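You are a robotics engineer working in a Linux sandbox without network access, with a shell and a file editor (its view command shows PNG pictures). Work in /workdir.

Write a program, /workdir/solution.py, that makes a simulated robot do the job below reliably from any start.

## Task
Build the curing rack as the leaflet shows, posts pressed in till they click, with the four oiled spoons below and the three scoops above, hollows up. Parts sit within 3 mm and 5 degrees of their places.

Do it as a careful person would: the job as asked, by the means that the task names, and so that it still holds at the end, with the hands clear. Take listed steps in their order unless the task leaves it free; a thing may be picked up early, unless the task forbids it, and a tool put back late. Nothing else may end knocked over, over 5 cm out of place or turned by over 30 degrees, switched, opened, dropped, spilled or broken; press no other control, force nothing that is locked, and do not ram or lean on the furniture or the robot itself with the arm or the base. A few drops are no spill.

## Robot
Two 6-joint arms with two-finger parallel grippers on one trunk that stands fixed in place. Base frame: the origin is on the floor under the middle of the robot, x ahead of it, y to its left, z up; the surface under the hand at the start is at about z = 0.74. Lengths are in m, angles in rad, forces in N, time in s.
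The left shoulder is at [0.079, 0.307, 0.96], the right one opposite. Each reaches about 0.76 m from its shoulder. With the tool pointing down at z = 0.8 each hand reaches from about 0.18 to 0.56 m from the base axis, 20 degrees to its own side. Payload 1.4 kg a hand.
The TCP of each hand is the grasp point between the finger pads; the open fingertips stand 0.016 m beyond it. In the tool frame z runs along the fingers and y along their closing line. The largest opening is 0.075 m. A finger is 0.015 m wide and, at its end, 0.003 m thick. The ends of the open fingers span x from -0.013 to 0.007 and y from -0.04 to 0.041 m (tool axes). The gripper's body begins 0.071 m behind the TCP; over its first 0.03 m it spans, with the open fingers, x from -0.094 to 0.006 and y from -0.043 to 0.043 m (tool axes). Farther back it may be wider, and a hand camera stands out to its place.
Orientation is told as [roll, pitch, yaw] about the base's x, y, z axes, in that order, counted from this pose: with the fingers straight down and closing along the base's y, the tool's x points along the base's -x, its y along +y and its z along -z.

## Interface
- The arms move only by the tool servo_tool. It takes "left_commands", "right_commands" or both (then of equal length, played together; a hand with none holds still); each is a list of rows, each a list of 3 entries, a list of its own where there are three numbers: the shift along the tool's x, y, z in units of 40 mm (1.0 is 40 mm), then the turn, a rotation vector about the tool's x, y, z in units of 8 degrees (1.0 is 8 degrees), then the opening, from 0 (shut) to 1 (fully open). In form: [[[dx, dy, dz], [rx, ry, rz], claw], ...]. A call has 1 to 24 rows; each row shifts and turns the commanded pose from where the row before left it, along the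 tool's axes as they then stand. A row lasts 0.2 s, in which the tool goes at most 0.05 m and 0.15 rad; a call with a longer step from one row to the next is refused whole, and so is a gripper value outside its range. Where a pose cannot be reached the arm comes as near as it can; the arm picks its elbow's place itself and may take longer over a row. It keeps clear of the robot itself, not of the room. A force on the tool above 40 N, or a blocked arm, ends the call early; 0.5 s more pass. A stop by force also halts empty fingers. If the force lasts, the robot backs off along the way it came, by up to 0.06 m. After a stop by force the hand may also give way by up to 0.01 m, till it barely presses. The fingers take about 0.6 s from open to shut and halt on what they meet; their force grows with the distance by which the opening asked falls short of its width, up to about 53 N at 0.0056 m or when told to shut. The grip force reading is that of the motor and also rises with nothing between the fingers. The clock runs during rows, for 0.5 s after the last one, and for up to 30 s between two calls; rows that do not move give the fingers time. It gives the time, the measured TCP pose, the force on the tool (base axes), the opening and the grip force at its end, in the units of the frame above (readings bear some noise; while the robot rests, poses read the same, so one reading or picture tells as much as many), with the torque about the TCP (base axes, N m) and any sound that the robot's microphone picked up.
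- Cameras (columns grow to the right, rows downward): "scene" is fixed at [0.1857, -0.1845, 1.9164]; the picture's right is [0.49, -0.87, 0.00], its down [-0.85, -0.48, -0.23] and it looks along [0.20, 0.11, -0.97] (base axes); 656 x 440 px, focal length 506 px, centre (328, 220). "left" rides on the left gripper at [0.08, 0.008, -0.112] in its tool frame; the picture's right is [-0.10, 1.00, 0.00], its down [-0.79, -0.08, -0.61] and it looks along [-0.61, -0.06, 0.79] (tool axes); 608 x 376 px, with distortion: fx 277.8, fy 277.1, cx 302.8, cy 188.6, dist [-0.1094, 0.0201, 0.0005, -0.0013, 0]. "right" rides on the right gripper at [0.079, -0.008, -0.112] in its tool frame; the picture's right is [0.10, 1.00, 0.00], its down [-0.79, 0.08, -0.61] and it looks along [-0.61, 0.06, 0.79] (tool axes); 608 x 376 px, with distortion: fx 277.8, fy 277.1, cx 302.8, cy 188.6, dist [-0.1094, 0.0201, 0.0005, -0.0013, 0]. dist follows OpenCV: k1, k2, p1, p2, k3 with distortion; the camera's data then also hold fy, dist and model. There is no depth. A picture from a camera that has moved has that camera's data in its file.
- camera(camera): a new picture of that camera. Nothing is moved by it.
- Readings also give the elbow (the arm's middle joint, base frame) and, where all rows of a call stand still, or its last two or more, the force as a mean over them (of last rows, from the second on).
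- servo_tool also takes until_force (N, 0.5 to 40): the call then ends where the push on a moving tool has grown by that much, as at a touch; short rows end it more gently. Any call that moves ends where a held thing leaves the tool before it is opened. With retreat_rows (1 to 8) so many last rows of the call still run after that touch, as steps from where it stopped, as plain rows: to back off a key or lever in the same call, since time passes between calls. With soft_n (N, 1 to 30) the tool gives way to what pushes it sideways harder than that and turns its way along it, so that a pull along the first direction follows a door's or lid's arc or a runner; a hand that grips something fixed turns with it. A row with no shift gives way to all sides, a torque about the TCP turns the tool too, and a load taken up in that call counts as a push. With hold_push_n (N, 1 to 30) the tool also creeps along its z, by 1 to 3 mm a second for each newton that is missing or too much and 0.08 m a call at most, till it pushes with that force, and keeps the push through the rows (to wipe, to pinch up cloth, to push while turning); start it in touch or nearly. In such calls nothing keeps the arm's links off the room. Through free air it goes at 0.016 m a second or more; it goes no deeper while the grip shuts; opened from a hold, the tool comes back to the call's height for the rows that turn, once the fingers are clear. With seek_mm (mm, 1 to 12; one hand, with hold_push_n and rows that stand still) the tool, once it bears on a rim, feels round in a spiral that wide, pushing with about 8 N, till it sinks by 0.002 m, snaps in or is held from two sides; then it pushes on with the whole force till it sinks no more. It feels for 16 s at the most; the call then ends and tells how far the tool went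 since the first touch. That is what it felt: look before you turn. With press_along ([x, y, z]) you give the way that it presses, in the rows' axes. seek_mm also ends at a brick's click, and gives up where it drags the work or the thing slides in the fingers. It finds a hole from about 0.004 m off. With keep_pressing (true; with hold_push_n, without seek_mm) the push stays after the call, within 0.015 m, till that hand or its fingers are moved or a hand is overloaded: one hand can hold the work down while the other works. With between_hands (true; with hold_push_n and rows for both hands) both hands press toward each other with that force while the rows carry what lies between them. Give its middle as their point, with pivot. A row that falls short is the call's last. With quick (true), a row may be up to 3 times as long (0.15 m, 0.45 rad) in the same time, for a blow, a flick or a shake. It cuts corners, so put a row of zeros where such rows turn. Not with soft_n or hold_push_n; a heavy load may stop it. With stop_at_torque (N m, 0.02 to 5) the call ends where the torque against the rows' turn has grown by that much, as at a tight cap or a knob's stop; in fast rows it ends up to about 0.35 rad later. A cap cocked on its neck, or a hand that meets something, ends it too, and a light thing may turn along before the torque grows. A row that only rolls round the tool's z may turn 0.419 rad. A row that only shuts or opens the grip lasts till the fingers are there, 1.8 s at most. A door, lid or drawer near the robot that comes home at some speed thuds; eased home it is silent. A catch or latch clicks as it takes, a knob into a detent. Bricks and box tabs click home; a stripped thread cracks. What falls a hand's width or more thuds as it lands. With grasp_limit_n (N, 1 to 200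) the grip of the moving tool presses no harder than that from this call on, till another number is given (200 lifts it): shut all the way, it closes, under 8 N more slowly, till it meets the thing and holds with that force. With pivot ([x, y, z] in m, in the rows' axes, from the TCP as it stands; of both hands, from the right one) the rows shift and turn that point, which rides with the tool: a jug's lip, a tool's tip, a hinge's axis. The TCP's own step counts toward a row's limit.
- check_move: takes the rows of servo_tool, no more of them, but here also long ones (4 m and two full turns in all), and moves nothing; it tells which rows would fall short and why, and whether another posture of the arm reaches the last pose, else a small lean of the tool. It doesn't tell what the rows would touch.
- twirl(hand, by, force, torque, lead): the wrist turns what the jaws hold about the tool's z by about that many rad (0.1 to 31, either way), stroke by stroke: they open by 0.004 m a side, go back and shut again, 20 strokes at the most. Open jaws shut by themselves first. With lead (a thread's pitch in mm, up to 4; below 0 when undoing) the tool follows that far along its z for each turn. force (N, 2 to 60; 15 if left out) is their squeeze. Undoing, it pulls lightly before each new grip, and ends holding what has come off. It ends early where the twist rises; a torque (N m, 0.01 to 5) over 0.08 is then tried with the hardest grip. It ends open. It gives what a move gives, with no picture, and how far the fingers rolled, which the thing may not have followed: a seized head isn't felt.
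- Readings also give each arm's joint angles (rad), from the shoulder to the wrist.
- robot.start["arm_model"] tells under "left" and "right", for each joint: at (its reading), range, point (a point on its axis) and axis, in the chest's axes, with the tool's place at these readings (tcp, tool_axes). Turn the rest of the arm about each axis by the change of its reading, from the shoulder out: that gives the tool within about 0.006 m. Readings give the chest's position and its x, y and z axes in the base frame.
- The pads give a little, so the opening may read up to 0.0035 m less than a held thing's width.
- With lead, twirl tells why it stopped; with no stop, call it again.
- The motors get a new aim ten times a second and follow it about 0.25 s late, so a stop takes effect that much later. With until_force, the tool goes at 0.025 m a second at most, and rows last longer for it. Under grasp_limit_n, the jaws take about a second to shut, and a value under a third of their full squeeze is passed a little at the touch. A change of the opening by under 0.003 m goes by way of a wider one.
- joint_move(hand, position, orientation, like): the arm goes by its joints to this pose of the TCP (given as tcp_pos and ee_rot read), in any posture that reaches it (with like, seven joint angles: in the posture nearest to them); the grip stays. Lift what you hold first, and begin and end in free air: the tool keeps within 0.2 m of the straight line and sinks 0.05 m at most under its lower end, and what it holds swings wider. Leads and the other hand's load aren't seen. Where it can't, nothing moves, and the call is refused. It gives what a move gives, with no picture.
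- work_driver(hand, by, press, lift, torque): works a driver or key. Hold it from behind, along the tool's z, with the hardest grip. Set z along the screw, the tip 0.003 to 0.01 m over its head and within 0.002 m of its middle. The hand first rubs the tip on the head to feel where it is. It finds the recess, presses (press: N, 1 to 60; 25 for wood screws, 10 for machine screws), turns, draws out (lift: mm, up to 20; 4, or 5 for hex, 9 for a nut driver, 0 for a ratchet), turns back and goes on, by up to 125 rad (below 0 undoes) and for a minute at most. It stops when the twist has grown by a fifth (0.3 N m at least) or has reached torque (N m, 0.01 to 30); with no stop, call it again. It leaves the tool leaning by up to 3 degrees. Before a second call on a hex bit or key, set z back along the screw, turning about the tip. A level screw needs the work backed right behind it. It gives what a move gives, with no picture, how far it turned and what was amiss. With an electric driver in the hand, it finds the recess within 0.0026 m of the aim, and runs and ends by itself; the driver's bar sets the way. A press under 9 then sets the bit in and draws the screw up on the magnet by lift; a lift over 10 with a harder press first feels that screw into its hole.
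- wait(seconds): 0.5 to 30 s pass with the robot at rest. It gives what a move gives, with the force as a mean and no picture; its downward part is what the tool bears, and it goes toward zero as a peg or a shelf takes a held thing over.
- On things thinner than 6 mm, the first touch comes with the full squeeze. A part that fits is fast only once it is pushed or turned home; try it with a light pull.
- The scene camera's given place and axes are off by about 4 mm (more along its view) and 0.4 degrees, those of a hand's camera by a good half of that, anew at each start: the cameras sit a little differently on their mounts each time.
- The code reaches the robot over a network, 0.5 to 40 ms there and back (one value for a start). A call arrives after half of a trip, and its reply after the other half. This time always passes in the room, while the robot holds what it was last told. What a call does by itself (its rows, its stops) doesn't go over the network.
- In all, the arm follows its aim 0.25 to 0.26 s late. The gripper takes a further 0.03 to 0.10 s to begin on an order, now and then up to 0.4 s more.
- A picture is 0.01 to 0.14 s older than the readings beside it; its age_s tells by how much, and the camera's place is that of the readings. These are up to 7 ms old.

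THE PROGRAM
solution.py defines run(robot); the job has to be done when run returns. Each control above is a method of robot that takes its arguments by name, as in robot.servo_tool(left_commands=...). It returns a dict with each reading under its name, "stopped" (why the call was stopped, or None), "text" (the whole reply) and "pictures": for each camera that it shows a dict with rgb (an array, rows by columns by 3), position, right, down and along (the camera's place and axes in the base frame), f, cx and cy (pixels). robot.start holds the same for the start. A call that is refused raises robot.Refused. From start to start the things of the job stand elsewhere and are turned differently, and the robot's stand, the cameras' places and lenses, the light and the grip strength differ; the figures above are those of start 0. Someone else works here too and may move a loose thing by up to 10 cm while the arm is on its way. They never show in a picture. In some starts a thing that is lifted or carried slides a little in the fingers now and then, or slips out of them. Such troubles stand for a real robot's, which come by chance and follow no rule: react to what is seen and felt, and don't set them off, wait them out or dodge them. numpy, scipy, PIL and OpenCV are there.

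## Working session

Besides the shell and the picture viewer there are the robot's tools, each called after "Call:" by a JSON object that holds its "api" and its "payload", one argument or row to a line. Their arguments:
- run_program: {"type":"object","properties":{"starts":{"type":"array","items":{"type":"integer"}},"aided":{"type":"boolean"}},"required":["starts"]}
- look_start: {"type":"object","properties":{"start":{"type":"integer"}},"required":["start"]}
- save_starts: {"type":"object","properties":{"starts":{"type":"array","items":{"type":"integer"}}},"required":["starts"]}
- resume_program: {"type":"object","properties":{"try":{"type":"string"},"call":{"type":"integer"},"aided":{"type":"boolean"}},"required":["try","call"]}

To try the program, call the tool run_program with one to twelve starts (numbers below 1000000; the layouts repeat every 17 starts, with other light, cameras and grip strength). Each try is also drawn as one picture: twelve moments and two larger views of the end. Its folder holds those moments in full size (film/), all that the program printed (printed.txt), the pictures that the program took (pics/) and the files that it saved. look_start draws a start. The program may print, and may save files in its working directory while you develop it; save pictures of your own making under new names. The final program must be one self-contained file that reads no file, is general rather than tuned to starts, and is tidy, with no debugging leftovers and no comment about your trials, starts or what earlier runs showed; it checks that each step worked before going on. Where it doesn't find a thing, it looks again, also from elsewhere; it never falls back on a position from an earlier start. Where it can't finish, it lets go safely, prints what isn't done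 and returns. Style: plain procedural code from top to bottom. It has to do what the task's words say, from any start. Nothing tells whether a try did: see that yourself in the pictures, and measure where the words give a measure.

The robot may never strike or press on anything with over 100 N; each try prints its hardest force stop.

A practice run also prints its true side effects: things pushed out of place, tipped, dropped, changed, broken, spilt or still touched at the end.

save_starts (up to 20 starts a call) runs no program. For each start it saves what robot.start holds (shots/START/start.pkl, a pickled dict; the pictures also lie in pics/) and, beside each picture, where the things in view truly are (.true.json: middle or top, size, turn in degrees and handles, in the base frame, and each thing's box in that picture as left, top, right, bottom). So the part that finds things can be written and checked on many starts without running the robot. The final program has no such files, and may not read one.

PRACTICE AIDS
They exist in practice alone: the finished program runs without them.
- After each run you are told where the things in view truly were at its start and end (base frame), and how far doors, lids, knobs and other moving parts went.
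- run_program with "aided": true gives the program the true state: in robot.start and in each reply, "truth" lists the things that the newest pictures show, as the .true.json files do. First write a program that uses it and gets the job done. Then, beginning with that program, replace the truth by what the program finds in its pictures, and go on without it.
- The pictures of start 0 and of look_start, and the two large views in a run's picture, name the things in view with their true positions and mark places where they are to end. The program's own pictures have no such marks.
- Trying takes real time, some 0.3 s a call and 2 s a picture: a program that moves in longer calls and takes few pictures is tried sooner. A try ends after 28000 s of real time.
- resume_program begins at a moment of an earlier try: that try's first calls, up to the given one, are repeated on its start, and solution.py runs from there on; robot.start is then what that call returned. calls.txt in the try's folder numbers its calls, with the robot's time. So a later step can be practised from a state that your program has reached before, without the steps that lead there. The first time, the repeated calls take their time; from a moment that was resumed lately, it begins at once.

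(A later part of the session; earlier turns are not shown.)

Call:
{"api": "run_program", "payload": {
  "starts": [153,154,155,156,157,158,159,160,161,162,163,164],
  "aided": false
}}

```text
start 153: the program ran to its end; ended at 1207 s after 844 calls; force stops 0; side effects: none; picture: runs/024_start153/film.png
truly, at the start (base frame, m): drip board middle [0.487, -0.06, 0.749], turned -93.0 degrees; spacer middle [0.269, -0.098, 0.753], turned 81.0 degrees; spacer middle [0.599, 0.026, 0.753], turned -175.0 degrees; spacer middle [0.264, -0.38, 0.753], turned -153.0 degrees; spacer middle [0.362, 0.068, 0.753], turned 31.0 degrees; spoon handle comb middle [0.426, -0.603, 0.751], turned 179.0 degrees; spoon bowl comb middle [0.323, -0.102, 0.751], turned 87.0 degrees; oiled spoon middle [0.372, 0.439, 0.746], turned -3.0 degrees; oiled spoon middle [0.381, 0.303, 0.76], turned 30.0 degrees; oiled spoon middle [0.387, 0.214, 0.76], turned 9.0 degrees; oiled spoon middle [0.369, 0.127, 0.759], turned -1.0 degrees; scoop handle comb middle [0.521, -0.305, 0.751], turned -13.0 degrees; scoop bowl comb middle [0.434, -0.406, 0.751], turned 0.0 degrees; oiled scoop middle [0.616, 0.366, 0.764], turned 22.0 degrees; oiled scoop middle [0.676, 0.237, 0.76], turned 177.0 degrees; oiled scoop middle [0.611, 0.161, 0.764], turned -5.0 degrees
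truly, at the end (base frame, m): drip board middle [0.487, -0.06, 0.749], turned -93.0 degrees; spacer middle [0.532, 0.06, 0.793], turned 148.0 degrees; spacer middle [0.442, -0.181, 0.793], turned -20.0 degrees; spacer middle [0.52, -0.185, 0.793], turned 60.0 degrees; spoon handle comb middle [0.448, -0.058, 0.769], turned -93.0 degrees; spoon bowl comb middle [0.526, -0.062, 0.769], turned 87.0 degrees; oiled spoon middle [0.474, 0.015, 0.778], turned -2.0 degrees; oiled spoon middle [0.47, -0.035, 0.778], turned -2.0 degrees; oiled spoon middle [0.466, -0.134, 0.778], turned -2.0 degrees; oiled spoon middle [0.467, -0.085, 0.778], turned -3.0 degrees; scoop handle comb middle [0.447, -0.06, 0.817], turned 87.0 degrees; scoop bowl comb middle [0.526, -0.063, 0.817], turned 88.0 degrees; oiled scoop middle [0.499, 0.006, 0.83], turned -3.0 degrees; oiled scoop middle [0.494, -0.126, 0.83], turned -3.0 degrees; oiled scoop middle [0.496, -0.06, 0.83], turned -3.0 degrees; rack post middle [0.453, 0.063, 0.795], turned -108.0 degrees
The rack is built.

start 154: the program ran to its end; ended at 1444 s after 995 calls; force stops 0; side effects: none; picture: runs/024_start154/film.png
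truly, at the start (base frame, m): drip board middle [0.446, 0.019, 0.749], turned 89.0 degrees; spacer middle [0.248, 0.139, 0.753], turned 26.0 degrees; spacer middle [0.301, 0.068, 0.753], turned -133.0 degrees; spacer middle [0.279, -0.064, 0.753], turned -4.0 degrees; spacer middle [0.306, 0.008, 0.753], turned 15.0 degrees; spoon handle comb middle [0.452, -0.328, 0.751], turned -8.0 degrees; spoon bowl comb middle [0.351, -0.183, 0.751], turned -4.0 degrees; oiled spoon middle [0.317, 0.484, 0.755], turned -162.0 degrees; oiled spoon middle [0.304, 0.372, 0.76], turned 2.0 degrees; oiled spoon middle [0.311, 0.302, 0.76], turned -3.0 degrees; oiled spoon middle [0.307, 0.233, 0.76], turned -3.0 degrees; scoop handle comb middle [0.356, -0.247, 0.751], turned 4.0 degrees; scoop bowl comb middle [0.39, -0.511, 0.751], turned -10.0 degrees; oiled scoop middle [0.559, 0.486, 0.75], turned -78.0 degrees; oiled scoop middle [0.593, 0.342, 0.75], turned -89.0 degrees; oiled scoop middle [0.487, 0.225, 0.764], turned -1.0 degrees
truly, at the end (base frame, m): drip board middle [0.447, 0.019, 0.749], turned 89.0 degrees; spacer middle [0.405, -0.103, 0.793], turned -92.0 degrees; spacer middle [0.483, -0.104, 0.793], turned 37.0 degrees; spoon handle comb middle [0.408, 0.02, 0.769], turned 89.0 degrees; spoon bowl comb middle [0.485, 0.018, 0.769], turned 89.0 degrees; oiled spoon middle [0.427, -0.055, 0.778], turned -1.0 degrees; oiled spoon middle [0.43, 0.046, 0.778], turned -1.0 degrees; oiled spoon middle [0.431, 0.096, 0.778], turned -1.0 degrees; oiled spoon middle [0.428, -0.005, 0.778], turned -1.0 degrees; scoop handle comb middle [0.407, 0.019, 0.817], turned 89.0 degrees; scoop bowl comb middle [0.487, 0.018, 0.817], turned 89.0 degrees; oiled scoop middle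 [0.454, -0.046, 0.83], turned -2.0 degrees; oiled scoop middle [0.457, 0.02, 0.83], turned -1.0 degrees; oiled scoop middle [0.458, 0.086, 0.83], turned -1.0 degrees; rack post middle [0.483, -0.104, 0.795], turned -121.0 degrees; rack post middle [0.489, 0.14, 0.795], turned -122.0 degrees
The rack is built.

start 155: the program ran to its end; ended at 1576 s after 1092 calls; force stops 0; side effects: none; picture: runs/024_start155/film.png
truly, at the start (base frame, m): drip board middle [0.43, 0.1, 0.749], turned -90.0 degrees; spacer middle [0.308, 0.209, 0.753], turned -131.0 degrees; spacer middle [0.316, 0.022, 0.753], turned -100.0 degrees; spacer middle [0.54, 0.06, 0.753], turned 12.0 degrees; spacer middle [0.223, -0.006, 0.753], turned 54.0 degrees; spoon handle comb middle [0.377, -0.252, 0.751], turned -170.0 degrees; spoon bowl comb middle [0.38, -0.095, 0.751], turned 0.0 degrees; oiled spoon middle [0.289, 0.586, 0.746], turned -170.0 degrees; oiled spoon middle [0.322, 0.472, 0.76], turned 10.0 degrees; oiled spoon middle [0.29, 0.392, 0.76], turned 4.0 degrees; oiled spoon middle [0.241, 0.118, 0.746], turned 83.0 degrees; scoop handle comb middle [0.389, -0.168, 0.751], turned -9.0 degrees; scoop bowl comb middle [0.42, -0.406, 0.751], turned 179.0 degrees; oiled scoop middle [0.582, 0.633, 0.75], turned -69.0 degrees; oiled scoop middle [0.612, 0.419, 0.75], turned 166.0 degrees; oiled scoop middle [0.509, 0.361, 0.764], turned -7.0 degrees
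truly, at the end (base frame, m): drip board middle [0.43, 0.1, 0.749], turned -90.0 degrees; spacer middle [0.391, 0.222, 0.793], turned -166.0 degrees; spacer middle [0.391, -0.023, 0.793], turned -28.0 degrees; spacer middle [0.469, -0.021, 0.793], turned -64.0 degrees; spacer middle [0.469, 0.222, 0.793], turned 12.0 degrees; spoon handle comb middle [0.391, 0.1, 0.769], turned -90.0 degrees; spoon bowl comb middle [0.469, 0.101, 0.769], turned -90.0 degrees; oiled spoon middle [0.413, 0.024, 0.778], turned 0.0 degrees; oiled spoon middle [0.414, 0.075, 0.778], turned 1.0 degrees; oiled spoon middle [0.412, 0.175, 0.778], turned 1.0 degrees; oiled spoon middle [0.412, 0.125, 0.778], turned 0.0 degrees; scoop handle comb middle [0.391, 0.1, 0.817], turned 91.0 degrees; scoop bowl comb middle [0.468, 0.099, 0.817], turned -90.0 degrees; oiled scoop middle [0.44, 0.035, 0.83], turned -2.0 degrees; oiled scoop middle [0.439, 0.166, 0.83], turned 0.0 degrees; oiled scoop middle [0.439, 0.101, 0.83], turned 0.0 degrees
The rack is built.

start 156: the program ran to its end; ended at 1054 s after 751 calls; force stops 0; side effects: none; picture: runs/024_start156/film.png
truly, at the start (base frame, m): drip board middle [0.43, -0.017, 0.749], turned 83.0 degrees; spacer middle [0.239, 0.021, 0.753], turned -51.0 degrees; spacer middle [0.254, -0.062, 0.753], turned 50.0 degrees; spacer middle [0.276, -0.13, 0.753], turned -121.0 degrees; spacer middle [0.3, 0.109, 0.753], turned 4.0 degrees; spoon handle comb middle [0.34, -0.313, 0.751], turned -3.0 degrees; spoon bowl comb middle [0.38, -0.195, 0.751], turned 0.0 degrees; oiled spoon middle [0.338, 0.468, 0.751], turned 58.0 degrees; oiled spoon middle [0.318, 0.352, 0.76], turned 0.0 degrees; oiled spoon middle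 [0.318, 0.283, 0.76], turned 0.0 degrees; oiled spoon middle [0.319, 0.214, 0.76], turned 0.0 degrees; scoop handle comb middle [0.398, -0.251, 0.751], turned 0.0 degrees; scoop bowl comb middle [0.341, -0.361, 0.751], turned 2.0 degrees; oiled scoop middle [0.53, 0.516, 0.75], turned -12.0 degrees; oiled scoop middle [0.503, 0.355, 0.764], turned 4.0 degrees; oiled scoop middle [0.508, 0.264, 0.764], turned 4.0 degrees
truly, at the end (base frame, m): drip board middle [0.431, -0.016, 0.749], turned 83.0 degrees; spacer middle [0.377, -0.134, 0.793], turned -24.0 degrees; spacer middle [0.484, 0.101, 0.793], turned 12.0 degrees; spacer middle [0.454, -0.143, 0.793], turned -82.0 degrees; spacer middle [0.406, 0.11, 0.793], turned -55.0 degrees; spoon handle comb middle [0.392, -0.011, 0.769], turned 83.0 degrees; spoon bowl comb middle [0.469, -0.021, 0.769], turned 83.0 degrees; oiled spoon middle [0.404, -0.089, 0.778], turned -7.0 degrees; oiled spoon middle [0.409, -0.038, 0.778], turned -7.0 degrees; oiled spoon middle [0.416, 0.011, 0.778], turned -7.0 degrees; oiled spoon middle [0.422, 0.06, 0.778], turned -6.0 degrees; scoop handle comb middle [0.392, -0.013, 0.817], turned 83.0 degrees; scoop bowl comb middle [0.468, -0.021, 0.817], turned 83.0 degrees; oiled scoop middle [0.448, 0.048, 0.83], turned -7.0 degrees; oiled scoop middle [0.44, -0.017, 0.83], turned -7.0 degrees; oiled scoop middle [0.432, -0.082, 0.83], turned -6.0 degrees
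The rack is built.

start 157: the program ran to its end; ended at 1429 s after 1008 calls; force stops 0; side effects: none; picture: runs/024_start157/film.png
truly, at the start (base frame, m): drip board middle [0.493, -0.038, 0.749], turned 96.0 degrees; spacer middle [0.273, 0.044, 0.753], turned -132.0 degrees; spacer middle [0.349, -0.009, 0.753], turned -115.0 degrees; spacer middle [0.358, 0.064, 0.753], turned -115.0 degrees; spacer middle [0.334, -0.095, 0.753], turned 170.0 degrees; spoon handle comb middle [0.432, -0.354, 0.751], turned -3.0 degrees; spoon bowl comb middle [0.398, -0.219, 0.751], turned 1.0 degrees; oiled spoon middle [0.32, 0.372, 0.76], turned -179.0 degrees; oiled spoon middle [0.355, 0.311, 0.76], turned -3.0 degrees; oiled spoon middle [0.351, 0.242, 0.76], turned -3.0 degrees; oiled spoon middle [0.348, 0.173, 0.76], turned -3.0 degrees; scoop handle comb middle [0.454, -0.29, 0.751], turned -8.0 degrees; scoop bowl comb middle [0.45, -0.412, 0.751], turned 1.0 degrees; oiled scoop middle [0.611, 0.411, 0.75], turned -86.0 degrees; oiled scoop middle [0.438, 0.466, 0.75], turned 171.0 degrees; oiled scoop middle [0.529, 0.285, 0.764], turned 155.0 degrees
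truly, at the end (base frame, m): drip board middle [0.493, -0.038, 0.749], turned 95.0 degrees; spacer middle [0.52, 0.087, 0.793], turned -4.0 degrees; spacer middle [0.543, -0.156, 0.793], turned 62.0 degrees; spacer middle [0.466, -0.164, 0.793], turned -127.0 degrees; spoon handle comb middle [0.454, -0.042, 0.769], turned 96.0 degrees; spoon bowl comb middle [0.532, -0.034, 0.769], turned 95.0 degrees; oiled spoon middle [0.482, -0.115, 0.778], turned 5.0 degrees; oiled spoon middle [0.477, -0.064, 0.778], turned 6.0 degrees; oiled spoon middle [0.473, -0.014, 0.778], turned 5.0 degrees; oiled spoon middle [0.469, 0.035, 0.778], turned 6.0 degrees; scoop handle comb middle [0.454, -0.042, 0.817], turned 96.0 degrees; scoop bowl comb middle [0.531, -0.034, 0.817], turned 95.0 degrees; oiled scoop middle [0.496, 0.029, 0.83], turned 5.0 degrees; oiled scoop middle [0.508, -0.102, 0.83], turned 5.0 degrees; oiled scoop middle [0.502, -0.037, 0.83], turned 4.0 degrees; rack post middle [0.466, -0.163, 0.795], turned -84.0 degrees
The rack is built.

start 158: the program ran to its end; ended at 1314 s after 928 calls; force stops 0; side effects: none; picture: runs/024_start158/film.png
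truly, at the start (base frame, m): drip board middle [0.451, 0.133, 0.749], turned -88.0 degrees; spacer middle [0.323, 0.167, 0.753], turned 51.0 degrees; spacer middle [0.652, 0.196, 0.753], turned 127.0 degrees; spacer middle [0.574, 0.07, 0.753], turned 169.0 degrees; spacer middle [0.258, -0.033, 0.753], turned 174.0 degrees; spoon handle comb middle [0.434, -0.116, 0.751], turned -8.0 degrees; spoon bowl comb middle [0.43, -0.045, 0.751], turned 0.0 degrees; oiled spoon middle [0.317, 0.631, 0.746], turned 34.0 degrees; oiled spoon middle [0.347, 0.511, 0.76], turned 5.0 degrees; oiled spoon middle [0.379, 0.444, 0.76], turned 8.0 degrees; oiled spoon middle [0.353, 0.376, 0.759], turned 0.0 degrees; scoop handle comb middle [0.625, -0.091, 0.751], turned 87.0 degrees; scoop bowl comb middle [0.607, -0.356, 0.751], turned -169.0 degrees; oiled scoop middle [0.532, 0.598, 0.757], turned -103.0 degrees; oiled scoop middle [0.642, 0.481, 0.758], turned -166.0 degrees; oiled scoop middle [0.629, 0.381, 0.764], turned 154.0 degrees
truly, at the end (base frame, m): drip board middle [0.451, 0.133, 0.749], turned -88.0 degrees; spacer middle [0.416, 0.01, 0.793], turned -7.0 degrees; spacer middle [0.408, 0.254, 0.793], turned 68.0 degrees; spacer middle [0.494, 0.012, 0.793], turned 109.0 degrees; spoon handle comb middle [0.412, 0.132, 0.769], turned -88.0 degrees; spoon bowl comb middle [0.49, 0.135, 0.769], turned -88.0 degrees; oiled spoon middle [0.437, 0.058, 0.778], turned 2.0 degrees; oiled spoon middle [0.43, 0.208, 0.778], turned 2.0 degrees; oiled spoon middle [0.433, 0.108, 0.778], turned 2.0 degrees; oiled spoon middle [0.433, 0.157, 0.778], turned 2.0 degrees; scoop handle comb middle [0.413, 0.133, 0.817], turned 92.0 degrees; scoop bowl comb middle [0.49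, 0.135, 0.817], turned -88.0 degrees; oiled scoop middle [0.463, 0.069, 0.83], turned 1.0 degrees; oiled scoop middle [0.458, 0.2, 0.83], turned 2.0 degrees; oiled scoop middle [0.46, 0.134, 0.83], turned 2.0 degrees; rack post middle [0.408, 0.254, 0.795], turned -43.0 degrees
The rack is built.

start 159: the program ran to its end; ended at 1389 s after 974 calls; force stops 0; side effects: none; picture: runs/024_start159/film.png
truly, at the start (base frame, m): drip board middle [0.492, 0.034, 0.749], turned -91.0 degrees; spacer middle [0.314, 0.229, 0.753], turned 162.0 degrees; spacer middle [0.387, 0.165, 0.753], turned 89.0 degrees; spacer middle [0.276, 0.013, 0.753], turned -103.0 degrees; spacer middle [0.284, -0.038, 0.753], turned -21.0 degrees; spoon handle comb middle [0.442, -0.263, 0.751], turned -4.0 degrees; spoon bowl comb middle [0.428, -0.148, 0.751], turned 1.0 degrees; oiled spoon middle [0.293, 0.473, 0.746], turned -90.0 degrees; oiled spoon middle [0.432, 0.425, 0.76], turned -2.0 degrees; oiled spoon middle [0.429, 0.356, 0.76], turned -2.0 degrees; oiled spoon middle [0.427, 0.287, 0.76], turned -2.0 degrees; scoop handle comb middle [0.414, -0.193, 0.751], turned -2.0 degrees; scoop bowl comb middle [0.493, -0.318, 0.751], turned -2.0 degrees; oiled scoop middle [0.691, 0.478, 0.75], turned -118.0 degrees; oiled scoop middle [0.598, 0.369, 0.764], turned -4.0 degrees; oiled scoop middle [0.587, 0.477, 0.758], turned -77.0 degrees
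truly, at the end (base frame, m): drip board middle [0.493, 0.034, 0.749], turned -91.0 degrees; spacer middle [0.534, 0.155, 0.793], turned -100.0 degrees; spacer middle [0.451, -0.088, 0.793], turned -73.0 degrees; spacer middle [0.529, -0.089, 0.793], turned -142.0 degrees; spoon handle comb middle [0.453, 0.035, 0.769], turned 89.0 degrees; spoon bowl comb middle [0.532, 0.034, 0.769], turned -91.0 degrees; oiled spoon middle [0.474, -0.04, 0.778], turned -1.0 degrees; oiled spoon middle [0.477, 0.06, 0.778], turned 0.0 degrees; oiled spoon middle [0.475, 0.01, 0.778], turned 0.0 degrees; oiled spoon middle [0.477, 0.11, 0.778], turned -1.0 degrees; scoop handle comb middle [0.453, 0.035, 0.817], turned 89.0 degrees; scoop bowl comb middle [0.532, 0.033, 0.817], turned 89.0 degrees; oiled scoop middle [0.502, 0.035, 0.83], turned -1.0 degrees; oiled scoop middle [0.502, -0.031, 0.83], turned -1.0 degrees; oiled scoop middle [0.503, 0.101, 0.83], turned -1.0 degrees; rack post middle [0.529, -0.089, 0.795], turned -106.0 degrees
The rack is built.

start 160: the program ran to its end; ended at 1409 s after 1017 calls; force stops 0; side effects: none; picture: runs/024_start160/film.png
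truly, at the start (base frame, m): drip board middle [0.503, 0.202, 0.749], turned 92.0 degrees; spacer middle [0.249, 0.35, 0.753], turned 1.0 degrees; spacer middle [0.384, 0.153, 0.753], turned 126.0 degrees; spacer middle [0.308, 0.127, 0.753], turned 131.0 degrees; spacer middle [0.49, -0.153, 0.753], turned -145.0 degrees; spoon handle comb middle [0.38, -0.103, 0.751], turned 0.0 degrees; spoon bowl comb middle [0.381, 0.019, 0.751], turned -3.0 degrees; oiled spoon middle [0.424, 0.72, 0.746], turned -26.0 degrees; oiled spoon middle [0.336, 0.562, 0.76], turned -1.0 degrees; oiled spoon middle [0.296, 0.271, 0.746], turned 173.0 degrees; oiled spoon middle [0.309, 0.412, 0.76], turned 0.0 degrees; scoop handle comb middle [0.332, -0.059, 0.751], turned -1.0 degrees; scoop bowl comb middle [0.443, -0.322, 0.751], turned -160.0 degrees; oiled scoop middle [0.575, 0.624, 0.764], turned 70.0 degrees; oiled scoop middle [0.328, 0.478, 0.758], turned 174.0 degrees; oiled scoop middle [0.537, 0.392, 0.765], turned 8.0 degrees
truly, at the end (base frame, m): drip board middle [0.503, 0.202, 0.749], turned 92.0 degrees; spacer middle [0.46, 0.324, 0.793], turned -144.0 degrees; spacer middle [0.546, 0.081, 0.793], turned 100.0 degrees; spacer middle [0.538, 0.324, 0.793], turned -96.0 degrees; spacer middle [0.467, 0.079, 0.793], turned -84.0 degrees; spoon handle comb middle [0.464, 0.201, 0.769], turned -88.0 degrees; spoon bowl comb middle [0.542, 0.203, 0.769], turned 92.0 degrees; oiled spoon middle [0.482, 0.277, 0.778], turned 2.0 degrees; oiled spoon middle [0.486, 0.177, 0.778], turned 2.0 degrees; oiled spoon middle [0.489, 0.127, 0.778], turned 2.0 degrees; oiled spoon middle [0.484, 0.227, 0.778], turned 2.0 degrees; scoop handle comb middle [0.463, 0.202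, 0.817], turned -88.0 degrees; scoop bowl comb middle [0.541, 0.202, 0.817], turned -88.0 degrees; oiled scoop middle [0.511, 0.203, 0.83], turned 2.0 degrees; oiled scoop middle [0.514, 0.137, 0.83], turned 3.0 degrees; oiled scoop middle [0.509, 0.269, 0.83], turned 2.0 degrees
The rack is built.

start 161: the program ran to its end; ended at 1376 s after 942 calls; force stops 0; side effects: none; picture: runs/024_start161/film.png
truly, at the start (base frame, m): drip board middle [0.473, 0.036, 0.749], turned -87.0 degrees; spacer middle [0.331, 0.073, 0.753], turned 139.0 degrees; spacer middle [0.587, 0.063, 0.753], turned -110.0 degrees; spacer middle [0.34, -0.049, 0.753], turned -13.0 degrees; spacer middle [0.267, 0.108, 0.753], turned -179.0 degrees; spoon handle comb middle [0.457, -0.25, 0.751], turned -4.0 degrees; spoon bowl comb middle [0.434, -0.144, 0.751], turned 0.0 degrees; oiled spoon middle [0.341, 0.548, 0.746], turned -175.0 degrees; oiled spoon middle [0.354, 0.397, 0.76], turned 2.0 degrees; oiled spoon middle [0.357, 0.328, 0.76], turned 2.0 degrees; oiled spoon middle [0.36, 0.259, 0.76], turned 2.0 degrees; scoop handle comb middle [0.495, -0.191, 0.751], turned 1.0 degrees; scoop bowl comb middle [0.427, -0.303, 0.751], turned 2.0 degrees; oiled scoop middle [0.571, 0.584, 0.75], turned -70.0 degrees; oiled scoop middle [0.591, 0.43, 0.755], turned -94.0 degrees; oiled scoop middle [0.538, 0.302, 0.764], turned -2.0 degrees
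truly, at the end (base frame, m): drip board middle [0.473, 0.036, 0.749], turned -87.0 degrees; spacer middle [0.518, -0.083, 0.793], turned -81.0 degrees; spacer middle [0.506, 0.16, 0.793], turned -168.0 degrees; spacer middle [0.44, -0.088, 0.793], turned 67.0 degrees; spacer middle [0.428, 0.157, 0.793], turned 140.0 degrees; spoon handle comb middle [0.434, 0.034, 0.769], turned 93.0 degrees; spoon bowl comb middle [0.512, 0.038, 0.769], turned -87.0 degrees; oiled spoon middle [0.458, -0.039, 0.778], turned 3.0 degrees; oiled spoon middle [0.457, 0.01, 0.778], turned 3.0 degrees; oiled spoon middle [0.454, 0.061, 0.778], turned 3.0 degrees; oiled spoon middle [0.451, 0.111, 0.778], turned 3.0 degrees; scoop handle comb middle [0.433, 0.035, 0.817], turned 93.0 degrees; scoop bowl comb middle [0.513, 0.039, 0.817], turned 93.0 degrees; oiled scoop middle [0.487, -0.028, 0.83], turned 2.0 degrees; oiled scoop middle [0.484, 0.037, 0.83], turned 2.0 degrees; oiled scoop middle [0.479, 0.103, 0.83], turned 4.0 degrees
The rack is built.

start 162: the program ran to its end; ended at 1164 s after 827 calls; force stops 0; side effects: none; picture: runs/024_start162/film.png
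truly, at the start (base frame, m): drip board middle [0.375, 0.005, 0.749], turned -89.0 degrees; spacer middle [0.501, 0.103, 0.753], turned 133.0 degrees; spacer middle [0.255, 0.076, 0.753], turned 147.0 degrees; spacer middle [0.25, -0.116, 0.753], turned 114.0 degrees; spacer middle [0.572, -0.025, 0.753], turned 179.0 degrees; spoon handle comb middle [0.386, -0.256, 0.751], turned -6.0 degrees; spoon bowl comb middle [0.36, -0.167, 0.751], turned -1.0 degrees; oiled spoon middle [0.32, 0.471, 0.75], turned 71.0 degrees; oiled spoon middle [0.317, 0.342, 0.76], turned -3.0 degrees; oiled spoon middle [0.313, 0.273, 0.76], turned -3.0 degrees; oiled spoon middle [0.31, 0.204, 0.76], turned -3.0 degrees; scoop handle comb middle [0.207, -0.368, 0.751], turned 92.0 degrees; scoop bowl comb middle [0.527, -0.531, 0.751], turned -178.0 degrees; oiled scoop middle [0.588, 0.456, 0.758], turned -10.0 degrees; oiled scoop middle [0.587, 0.376, 0.758], turned -1.0 degrees; oiled scoop middle [0.564, 0.259, 0.765], turned 13.0 degrees
truly, at the end (base frame, m): drip board middle [0.375, 0.005, 0.749], turned -89.0 degrees; spacer middle [0.412, 0.128, 0.793], turned 105.0 degrees; spacer middle [0.415, -0.117, 0.793], turned 73.0 degrees; spacer middle [0.338, -0.118, 0.793], turned 142.0 degrees; spacer middle [0.335, 0.126, 0.793], turned -140.0 degrees; spoon handle comb middle [0.336, 0.004, 0.769], turned 91.0 degrees; spoon bowl comb middle [0.414, 0.005, 0.769], turned 91.0 degrees; oiled spoon middle [0.356, 0.079, 0.778], turned 3.0 degrees; oiled spoon middle [0.358, -0.02, 0.778], turned 1.0 degrees; oiled spoon middle [0.358, 0.031, 0.778], turned 1.0 degrees; oiled spoon middle [0.358, -0.07, 0.778], turned 1.0 degrees; scoop handle comb middle [0.337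, 0.004, 0.817], turned 91.0 degrees; scoop bowl comb middle [0.414, 0.005, 0.817], turned -89.0 degrees; oiled scoop middle [0.385, 0.005, 0.83], turned 0.0 degrees; oiled scoop middle [0.386, -0.06, 0.83], turned 1.0 degrees; oiled scoop middle [0.385, 0.071, 0.83], turned 2.0 degrees
The rack is built.

start 163: the program ran to its end; ended at 1218 s after 837 calls; force stops 0; side effects: none; picture: runs/024_start163/film.png
truly, at the start (base frame, m): drip board middle [0.476, 0.069, 0.749], turned -88.0 degrees; spacer middle [0.304, 0.109, 0.753], turned 51.0 degrees; spacer middle [0.354, -0.104, 0.753], turned -168.0 degrees; spacer middle [0.28, -0.002, 0.753], turned 23.0 degrees; spacer middle [0.363, 0.097, 0.753], turned -71.0 degrees; spoon handle comb middle [0.609, -0.062, 0.751], turned -90.0 degrees; spoon bowl comb middle [0.433, -0.15, 0.751], turned 2.0 degrees; oiled spoon middle [0.364, 0.468, 0.76], turned -1.0 degrees; oiled spoon middle [0.362, 0.399, 0.76], turned -1.0 degrees; oiled spoon middle [0.361, 0.33, 0.76], turned -1.0 degrees; oiled spoon middle [0.36, 0.261, 0.76], turned -1.0 degrees; scoop handle comb middle [0.388, -0.227, 0.751], turned 6.0 degrees; scoop bowl comb middle [0.436, -0.296, 0.751], turned -3.0 degrees; oiled scoop middle [0.624, 0.37, 0.764], turned -31.0 degrees; oiled scoop middle [0.468, 0.542, 0.75], turned 2.0 degrees; oiled scoop middle [0.6, 0.286, 0.764], turned -9.0 degrees
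truly, at the end (base frame, m): drip board middle [0.477, 0.069, 0.749], turned -88.0 degrees; spacer middle [0.441, -0.055, 0.793], turned -147.0 degrees; spacer middle [0.511, 0.192, 0.793], turned -8.0 degrees; spacer middle [0.518, -0.052, 0.793], turned -26.0 degrees; spoon handle comb middle [0.438, 0.068, 0.769], turned -88.0 degrees; spoon bowl comb middle [0.515, 0.069, 0.769], turned -88.0 degrees; oiled spoon middle [0.461, -0.006, 0.778], turned 2.0 degrees; oiled spoon middle [0.458, 0.094, 0.778], turned 2.0 degrees; oiled spoon middle [0.46, 0.043, 0.778], turned 2.0 degrees; oiled spoon middle [0.457, 0.144, 0.778], turned 1.0 degrees; scoop handle comb middle [0.437, 0.067, 0.817], turned 92.0 degrees; scoop bowl comb middle [0.515, 0.069, 0.817], turned 92.0 degrees; oiled scoop middle [0.484, 0.135, 0.83], turned 2.0 degrees; oiled scoop middle [0.487, 0.004, 0.83], turned 2.0 degrees; oiled scoop middle [0.487, 0.07, 0.83], turned 2.0 degrees; rack post middle [0.511, 0.192, 0.795], turned 151.0 degrees
The rack is built.

start 164: the program ran to its end; ended at 1922 s after 1317 calls; force stops 0; side effects: none; picture: runs/024_start164/film.png
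truly, at the start (base frame, m): drip board middle [0.48, 0.05, 0.749], turned -90.0 degrees; spacer middle [0.369, 0.042, 0.753], turned 4.0 degrees; spacer middle [0.298, 0.092, 0.753], turned -150.0 degrees; spacer middle [0.623, 0.014, 0.753], turned 62.0 degrees; spacer middle [0.344, -0.009, 0.753], turned 148.0 degrees; spoon handle comb middle [0.51, -0.266, 0.751], turned 9.0 degrees; spoon bowl comb middle [0.432, -0.139, 0.751], turned 0.0 degrees; oiled spoon middle [0.355, 0.499, 0.76], turned -7.0 degrees; oiled spoon middle [0.346, 0.431, 0.76], turned -7.0 degrees; oiled spoon middle [0.614, 0.441, 0.757], turned 3.0 degrees; oiled spoon middle [0.368, 0.281, 0.76], turned -23.0 degrees; scoop handle comb middle [0.508, -0.197, 0.751], turned -4.0 degrees; scoop bowl comb middle [0.246, -0.273, 0.751], turned 91.0 degrees; oiled scoop middle [0.52, 0.554, 0.75], turned -7.0 degrees; oiled scoop middle [0.554, 0.367, 0.764], turned -2.0 degrees; oiled scoop middle [0.562, 0.266, 0.758], turned -87.0 degrees
truly, at the end (base frame, m): drip board middle [0.481, 0.051, 0.749], turned -90.0 degrees; spacer middle [0.443, 0.174, 0.793], turned -42.0 degrees; spacer middle [0.441, -0.071, 0.793], turned -81.0 degrees; spacer middle [0.519, -0.071, 0.793], turned 17.0 degrees; spacer middle [0.52, 0.173, 0.793], turned 89.0 degrees; spoon handle comb middle [0.442, 0.052, 0.769], turned -90.0 degrees; spoon bowl comb middle [0.52, 0.051, 0.769], turned -90.0 degrees; oiled spoon middle [0.463, 0.127, 0.778], turned 0.0 degrees; oiled spoon middle [0.463, 0.027, 0.778], turned 0.0 degrees; oiled spoon middle [0.465, 0.077, 0.778], turned 0.0 degrees; oiled spoon middle [0.462, -0.022, 0.778], turned 0.0 degrees; scoop handle comb middle [0.441, 0.051,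 0.817], turned 90.0 degrees; scoop bowl comb middle [0.518, 0.051, 0.817], turned 90.0 degrees; oiled scoop middle [0.489, 0.051, 0.83], turned 0.0 degrees; oiled scoop middle [0.492, 0.118, 0.83], turned 1.0 degrees; oiled scoop middle [0.49, -0.014, 0.83], turned -1.0 degrees
The rack is built.
```

```bash
cd /workdir; ls runs/024_start154 runs/024_start154/film; ls runs/024_start154/pics | wc -l; head -c 900 runs/024_start154/calls.txt; cat > dev/endchk.py <<'E'
import numpy as np,sys
# start: board x y yaw | spoons x y yaw *4 | scoops *3 | combs (handle,bowl,handle,bowl) x y | spacers x y...
def chk(txt):
  for l in txt.strip().split('\n'):
    n,b,sp,sc,co,spa=[np.array(p.split(),float) for p in l.split('|')]
    a=np.radians(b[2]%180-90); R=np.array([[np.cos(a),np.sin(a)],[-np.sin(a),np.cos(a)]])
    def err(P,G): 
        L=(P-b[:2])@R.T; return np.linalg.norm(L[:,None]-np.array(G)[None],axis=2).min(1)
    sp=sp.reshape(-1,3); sc=sc.reshape(-1,3)
    print(int(n[0]),'spoon',err(sp[:,:2],[(-17.5,u) for u in(-75,-25,25,75)]).round(1),'scoop',err(sc[:,:2],[(9.5,u) for u in(-66,0,66)]).round(1),'comb',err(co.reshape(-1,2),[(39,0),(-39,0)]).round(1),'spacer',err(spa.reshape(-1,2),[(x,y) for x in(39,-39) for y in(122,-122)]).round(1),'yaw',abs(np.r_[sp[:,2],sc[:,2]]-np.degrees(a)).max().round())
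chk(open(sys.argv[1]).read())
E
cat > dev/e024.txt <<'E'
153|487 -60 -93|474 15 -2 470 -35 -2 466 -134 -2 467 -85 -3|499 6 -3 494 -126 -3 496 -60 -3|448 -58 526 -62 447 -60 526 -63|532 60 442 -181 520 -185
154|447 19 89|427 -55 -1 430 46 -1 431 96 -1 428 -5 -1|454 -46 -2 457 20 -1 458 86 -1|408 20 485 18 407 19 487 18|405 -103 483 -104
155|430 100 -90|413 24 0 414 75 1 412 175 1 412 125 0|440 35 -2 439 166 0 439 101 0|391 100 469 101 391 100 468 99|391 222 391 -23 469 -21 469 222
156|431 -16 83|404 -89 -7 409 -38 -7 416 11 -7 422 60 -6|448 48 -7 440 -17 -7 432 -82 -6|392 -11 469 -21 392 -13 468 -21|377 -134 484 101 454 -143 406 110
157|493 -38 95|482 -115 5 477 -64 6 473 -14 5 469 35 6|496 29 5 508 -102 5 502 -37 4|454 -42 532 -34 454 -42 531 -34|520 87 543 -156 466 -164
158|451 133 -88|437 58 2 430 208 2 433 108 2 433 157 2|463 69 1 458 200 2 460 134 2|412 132 490 135 413 133 490 135|416 10 408 254 494 12
159|493 34 -91|474 -40 -1 477 60 0 475 10 0 477 110 -1|502 35 -1 502 -31 -1 503 101 -1|453 35 532 34 453 35 532 33|534 155 451 -88 529 -89
160|503 202 92|482 277 2 486 177 2 489 127 2 484 227 2|511 203 2 514 137 3 509 269 2|464 201 542 203 463 202 541 202|460 324 546 81 538 324 467 79
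161|473 36 -87|458 -39 3 457 10 3 454 61 3 451 111 3|487 -28 2 484 37 2 479 103 4|434 34 512 38 433 35 513 39|518 -83 506 160 440 -88 428 157
162|375 5 -89|356 79 3 358 -20 1 358 31 1 358 -70 1|385 5 0 386 -60 1 385 71 2|336 4 414 5 337 4 414 5|412 128 415 -117 338 -118 335 126
163|477 69 -88|461 -6 2 458 94 2 460 43 2 457 144 1|484 135 2 487 4 2 487 70 2|438 68 515 69 437 67 515 69|441 -55 511 192 518 -52
164|481 51 -90|463 127 0 463 27 0 465 77 0 462 -22 0|489 51 0 492 118 1 490 -14 -1|442 52 520 51 441 51 518 51|443 174 441 -71 519 -71 520 173
E
python3 dev/endchk.py dev/e024.txt
```

```text
runs/024_start154:
calls.txt
film
film.png
pics
printed.txt
solution.py

runs/024_start154/film:
00_0s.png
01_43s.png
02_117s.png
03_169s.png
04_238s.png
05_336s.png
06_517s.png
07_708s.png
08_873s.png
09_1020s.png
10_1258s.png
11_1444s.png
514
1 3.1 s servo_tool
2 5.5 s servo_tool
3 9.0 s servo_tool
4 9.0 s camera
5 12.8 s servo_tool
6 12.8 s camera
7 16.6 s servo_tool
8 16.6 s camera
9 20.1 s servo_tool
10 20.1 s camera
11 22.1 s servo_tool
12 22.1 s camera
13 25.1 s servo_tool
14 25.1 s camera
15 27.0 s servo_tool
16 27.1 s camera
17 30.0 s servo_tool
18 30.0 s camera
19 34.0 s servo_tool
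20 37.7 s servo_tool
21 37.7 s camera
22 42.9 s servo_tool
23 42.9 s camera
24 45.0 s servo_tool
25 45.0 s camera
26 48.8 s servo_tool
27 48.8 s camera
28 51.2 s servo_tool
29 51.2 s camera
30 53.3 s servo_tool
31 53.4 s camera
32 56.1 s servo_tool
33 56.1 s camera
34 59.1 s servo_tool
35 59.1 s camera
36 63.0 s servo_tool
37 89.0 s servo_tool
38 90.4 s servo_tool
39 90.4 s camera
40 91.8 s servo_tool
41 94.2 s servo_tool
42 94.3 s camera
43 95.5 s servo_tool
44 96.8 s servo_tool
45 98.6 s servo_tool
46 98.6 s camera
47 104.3 s servo_tool
4153 spoon [1.  1.2 0.4 1.5] scoop [1.1 1.  0.7] comb [0.1 0.1 2.3 1. ] spacer [0.4 1.3 1.2] yaw 1.0
154 spoon [1.4 1.7 1.7 1.3] scoop [1.8 1.3 1.2] comb [0.3 1.  1.2 1.1] spacer [1.1 0.9] yaw 1.0
155 spoon [1.1 1.5 0.5 0.5] scoop [1.1 0.5 1.1] comb [0.  1.  0.  1.4] spacer [0. 1. 1. 0.] yaw 2.0
156 spoon [0.8 1.7 0.7 1. ] scoop [0.6 0.5 0.8] comb [0.4 0.8 1.8 1.7] spacer [1.7 0.9 1.4 1.2] yaw 1.0
157 spoon [0.8 0.9 0.7 0.2] scoop [0.8 0.9 0.5] comb [0.6 0.6 0.6 1. ] spacer [1.2 0.5 1.6] yaw 1.0
158 spoon [1.  1.1 1.5 0.5] scoop [1.6 0.7 0.8] comb [0.4 0.6 1.7 0.6] spacer [0.4 0.5 0.5] yaw 1.0
159 spoon [0.7 1.3 0.7 0.7] scoop [1.3 1.3 1.3] comb [1.1 0.7 1.1 0.3] spacer [0.3 1.1 0.9] yaw 1.0
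160 spoon [1.1 0.7 1.  0.9] scoop [1.6 1.  1.4] comb [0.4 0.4 1.7 1.7] spacer [1.5 0.5 1.3 1.3] yaw 1.0
161 spoon [1.7 0.2 1.  1.2] scoop [1.8 1.6 0.6] comb [0.1 0.1 1.5 1.4] spacer [0.9 0.5 0.5 1.3] yaw 1.0
162 spoon [0.7 0.3 1.6 0.9] scoop [0.5 0.9 1.7] comb [0.3 0.7 1.  0.7] spacer [0.4 1.3 0.4 1.2] yaw 2.0
163 spoon [1.3 0.9 0.6 0.7] scoop [0.3 1.9 0.8] comb [0.4 1.7 1.2 1.7] spacer [1.5 0.8 2.3] yaw 1.0
164 spoon [1.1 1.1 1.8 2.5] scoop [1.5 1.8 1.1] comb [1. 0. 1. 2.] spacer [1.4 1.  1.  0. ] yaw 1.0
```

View /workdir/runs/024_start154/film.png

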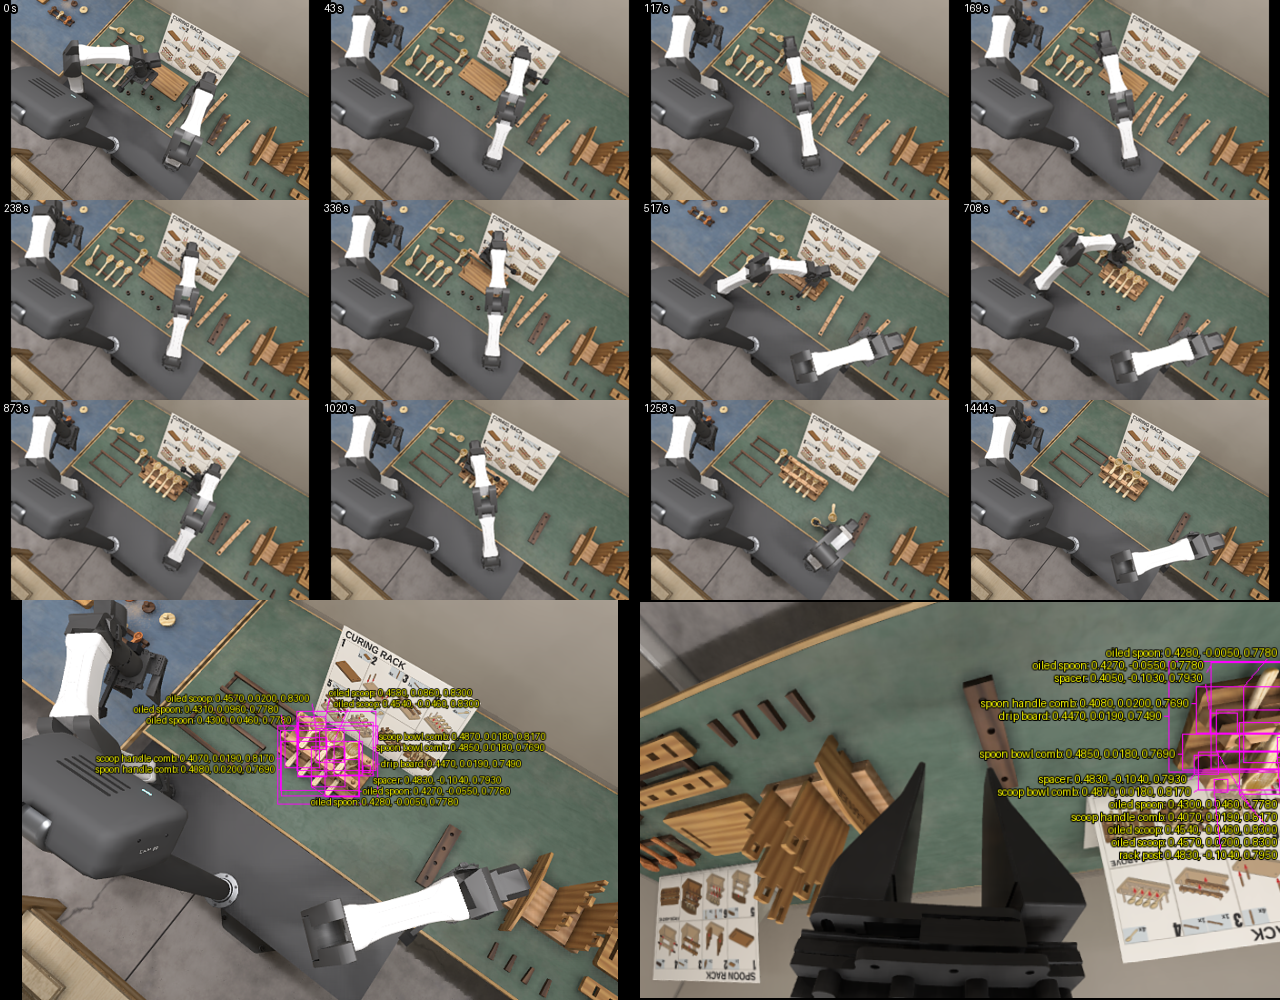

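```bash
cd /workdir; cat > dev/last.py <<'E'
import cv2,glob,sys,numpy as np,re,json
ims=[]
for d in sorted(glob.glob(f'/workdir/runs/{sys.argv[1]}_*')):
    fs=sorted([f for f in glob.glob(d+'/pics/*.png')],key=lambda f:int(re.findall(r'(\d+)_\w+\.png',f)[0]))
    im=cv2.imread(fs[-int(sys.argv[2])])[0:260,104:504].copy()
    cv2.putText(im,d[-3:],(4,18),0,.6,(0,255,255),2); ims.append(im)
while len(ims)%4: ims.append(ims[0]*0)
cv2.imwrite('/workdir/v/last.png',np.vstack([np.hstack(ims[i:i+4]) for i in range(0,len(ims),4)]))
E
python3 dev/last.py 024 1
```

```text
(no output)
```

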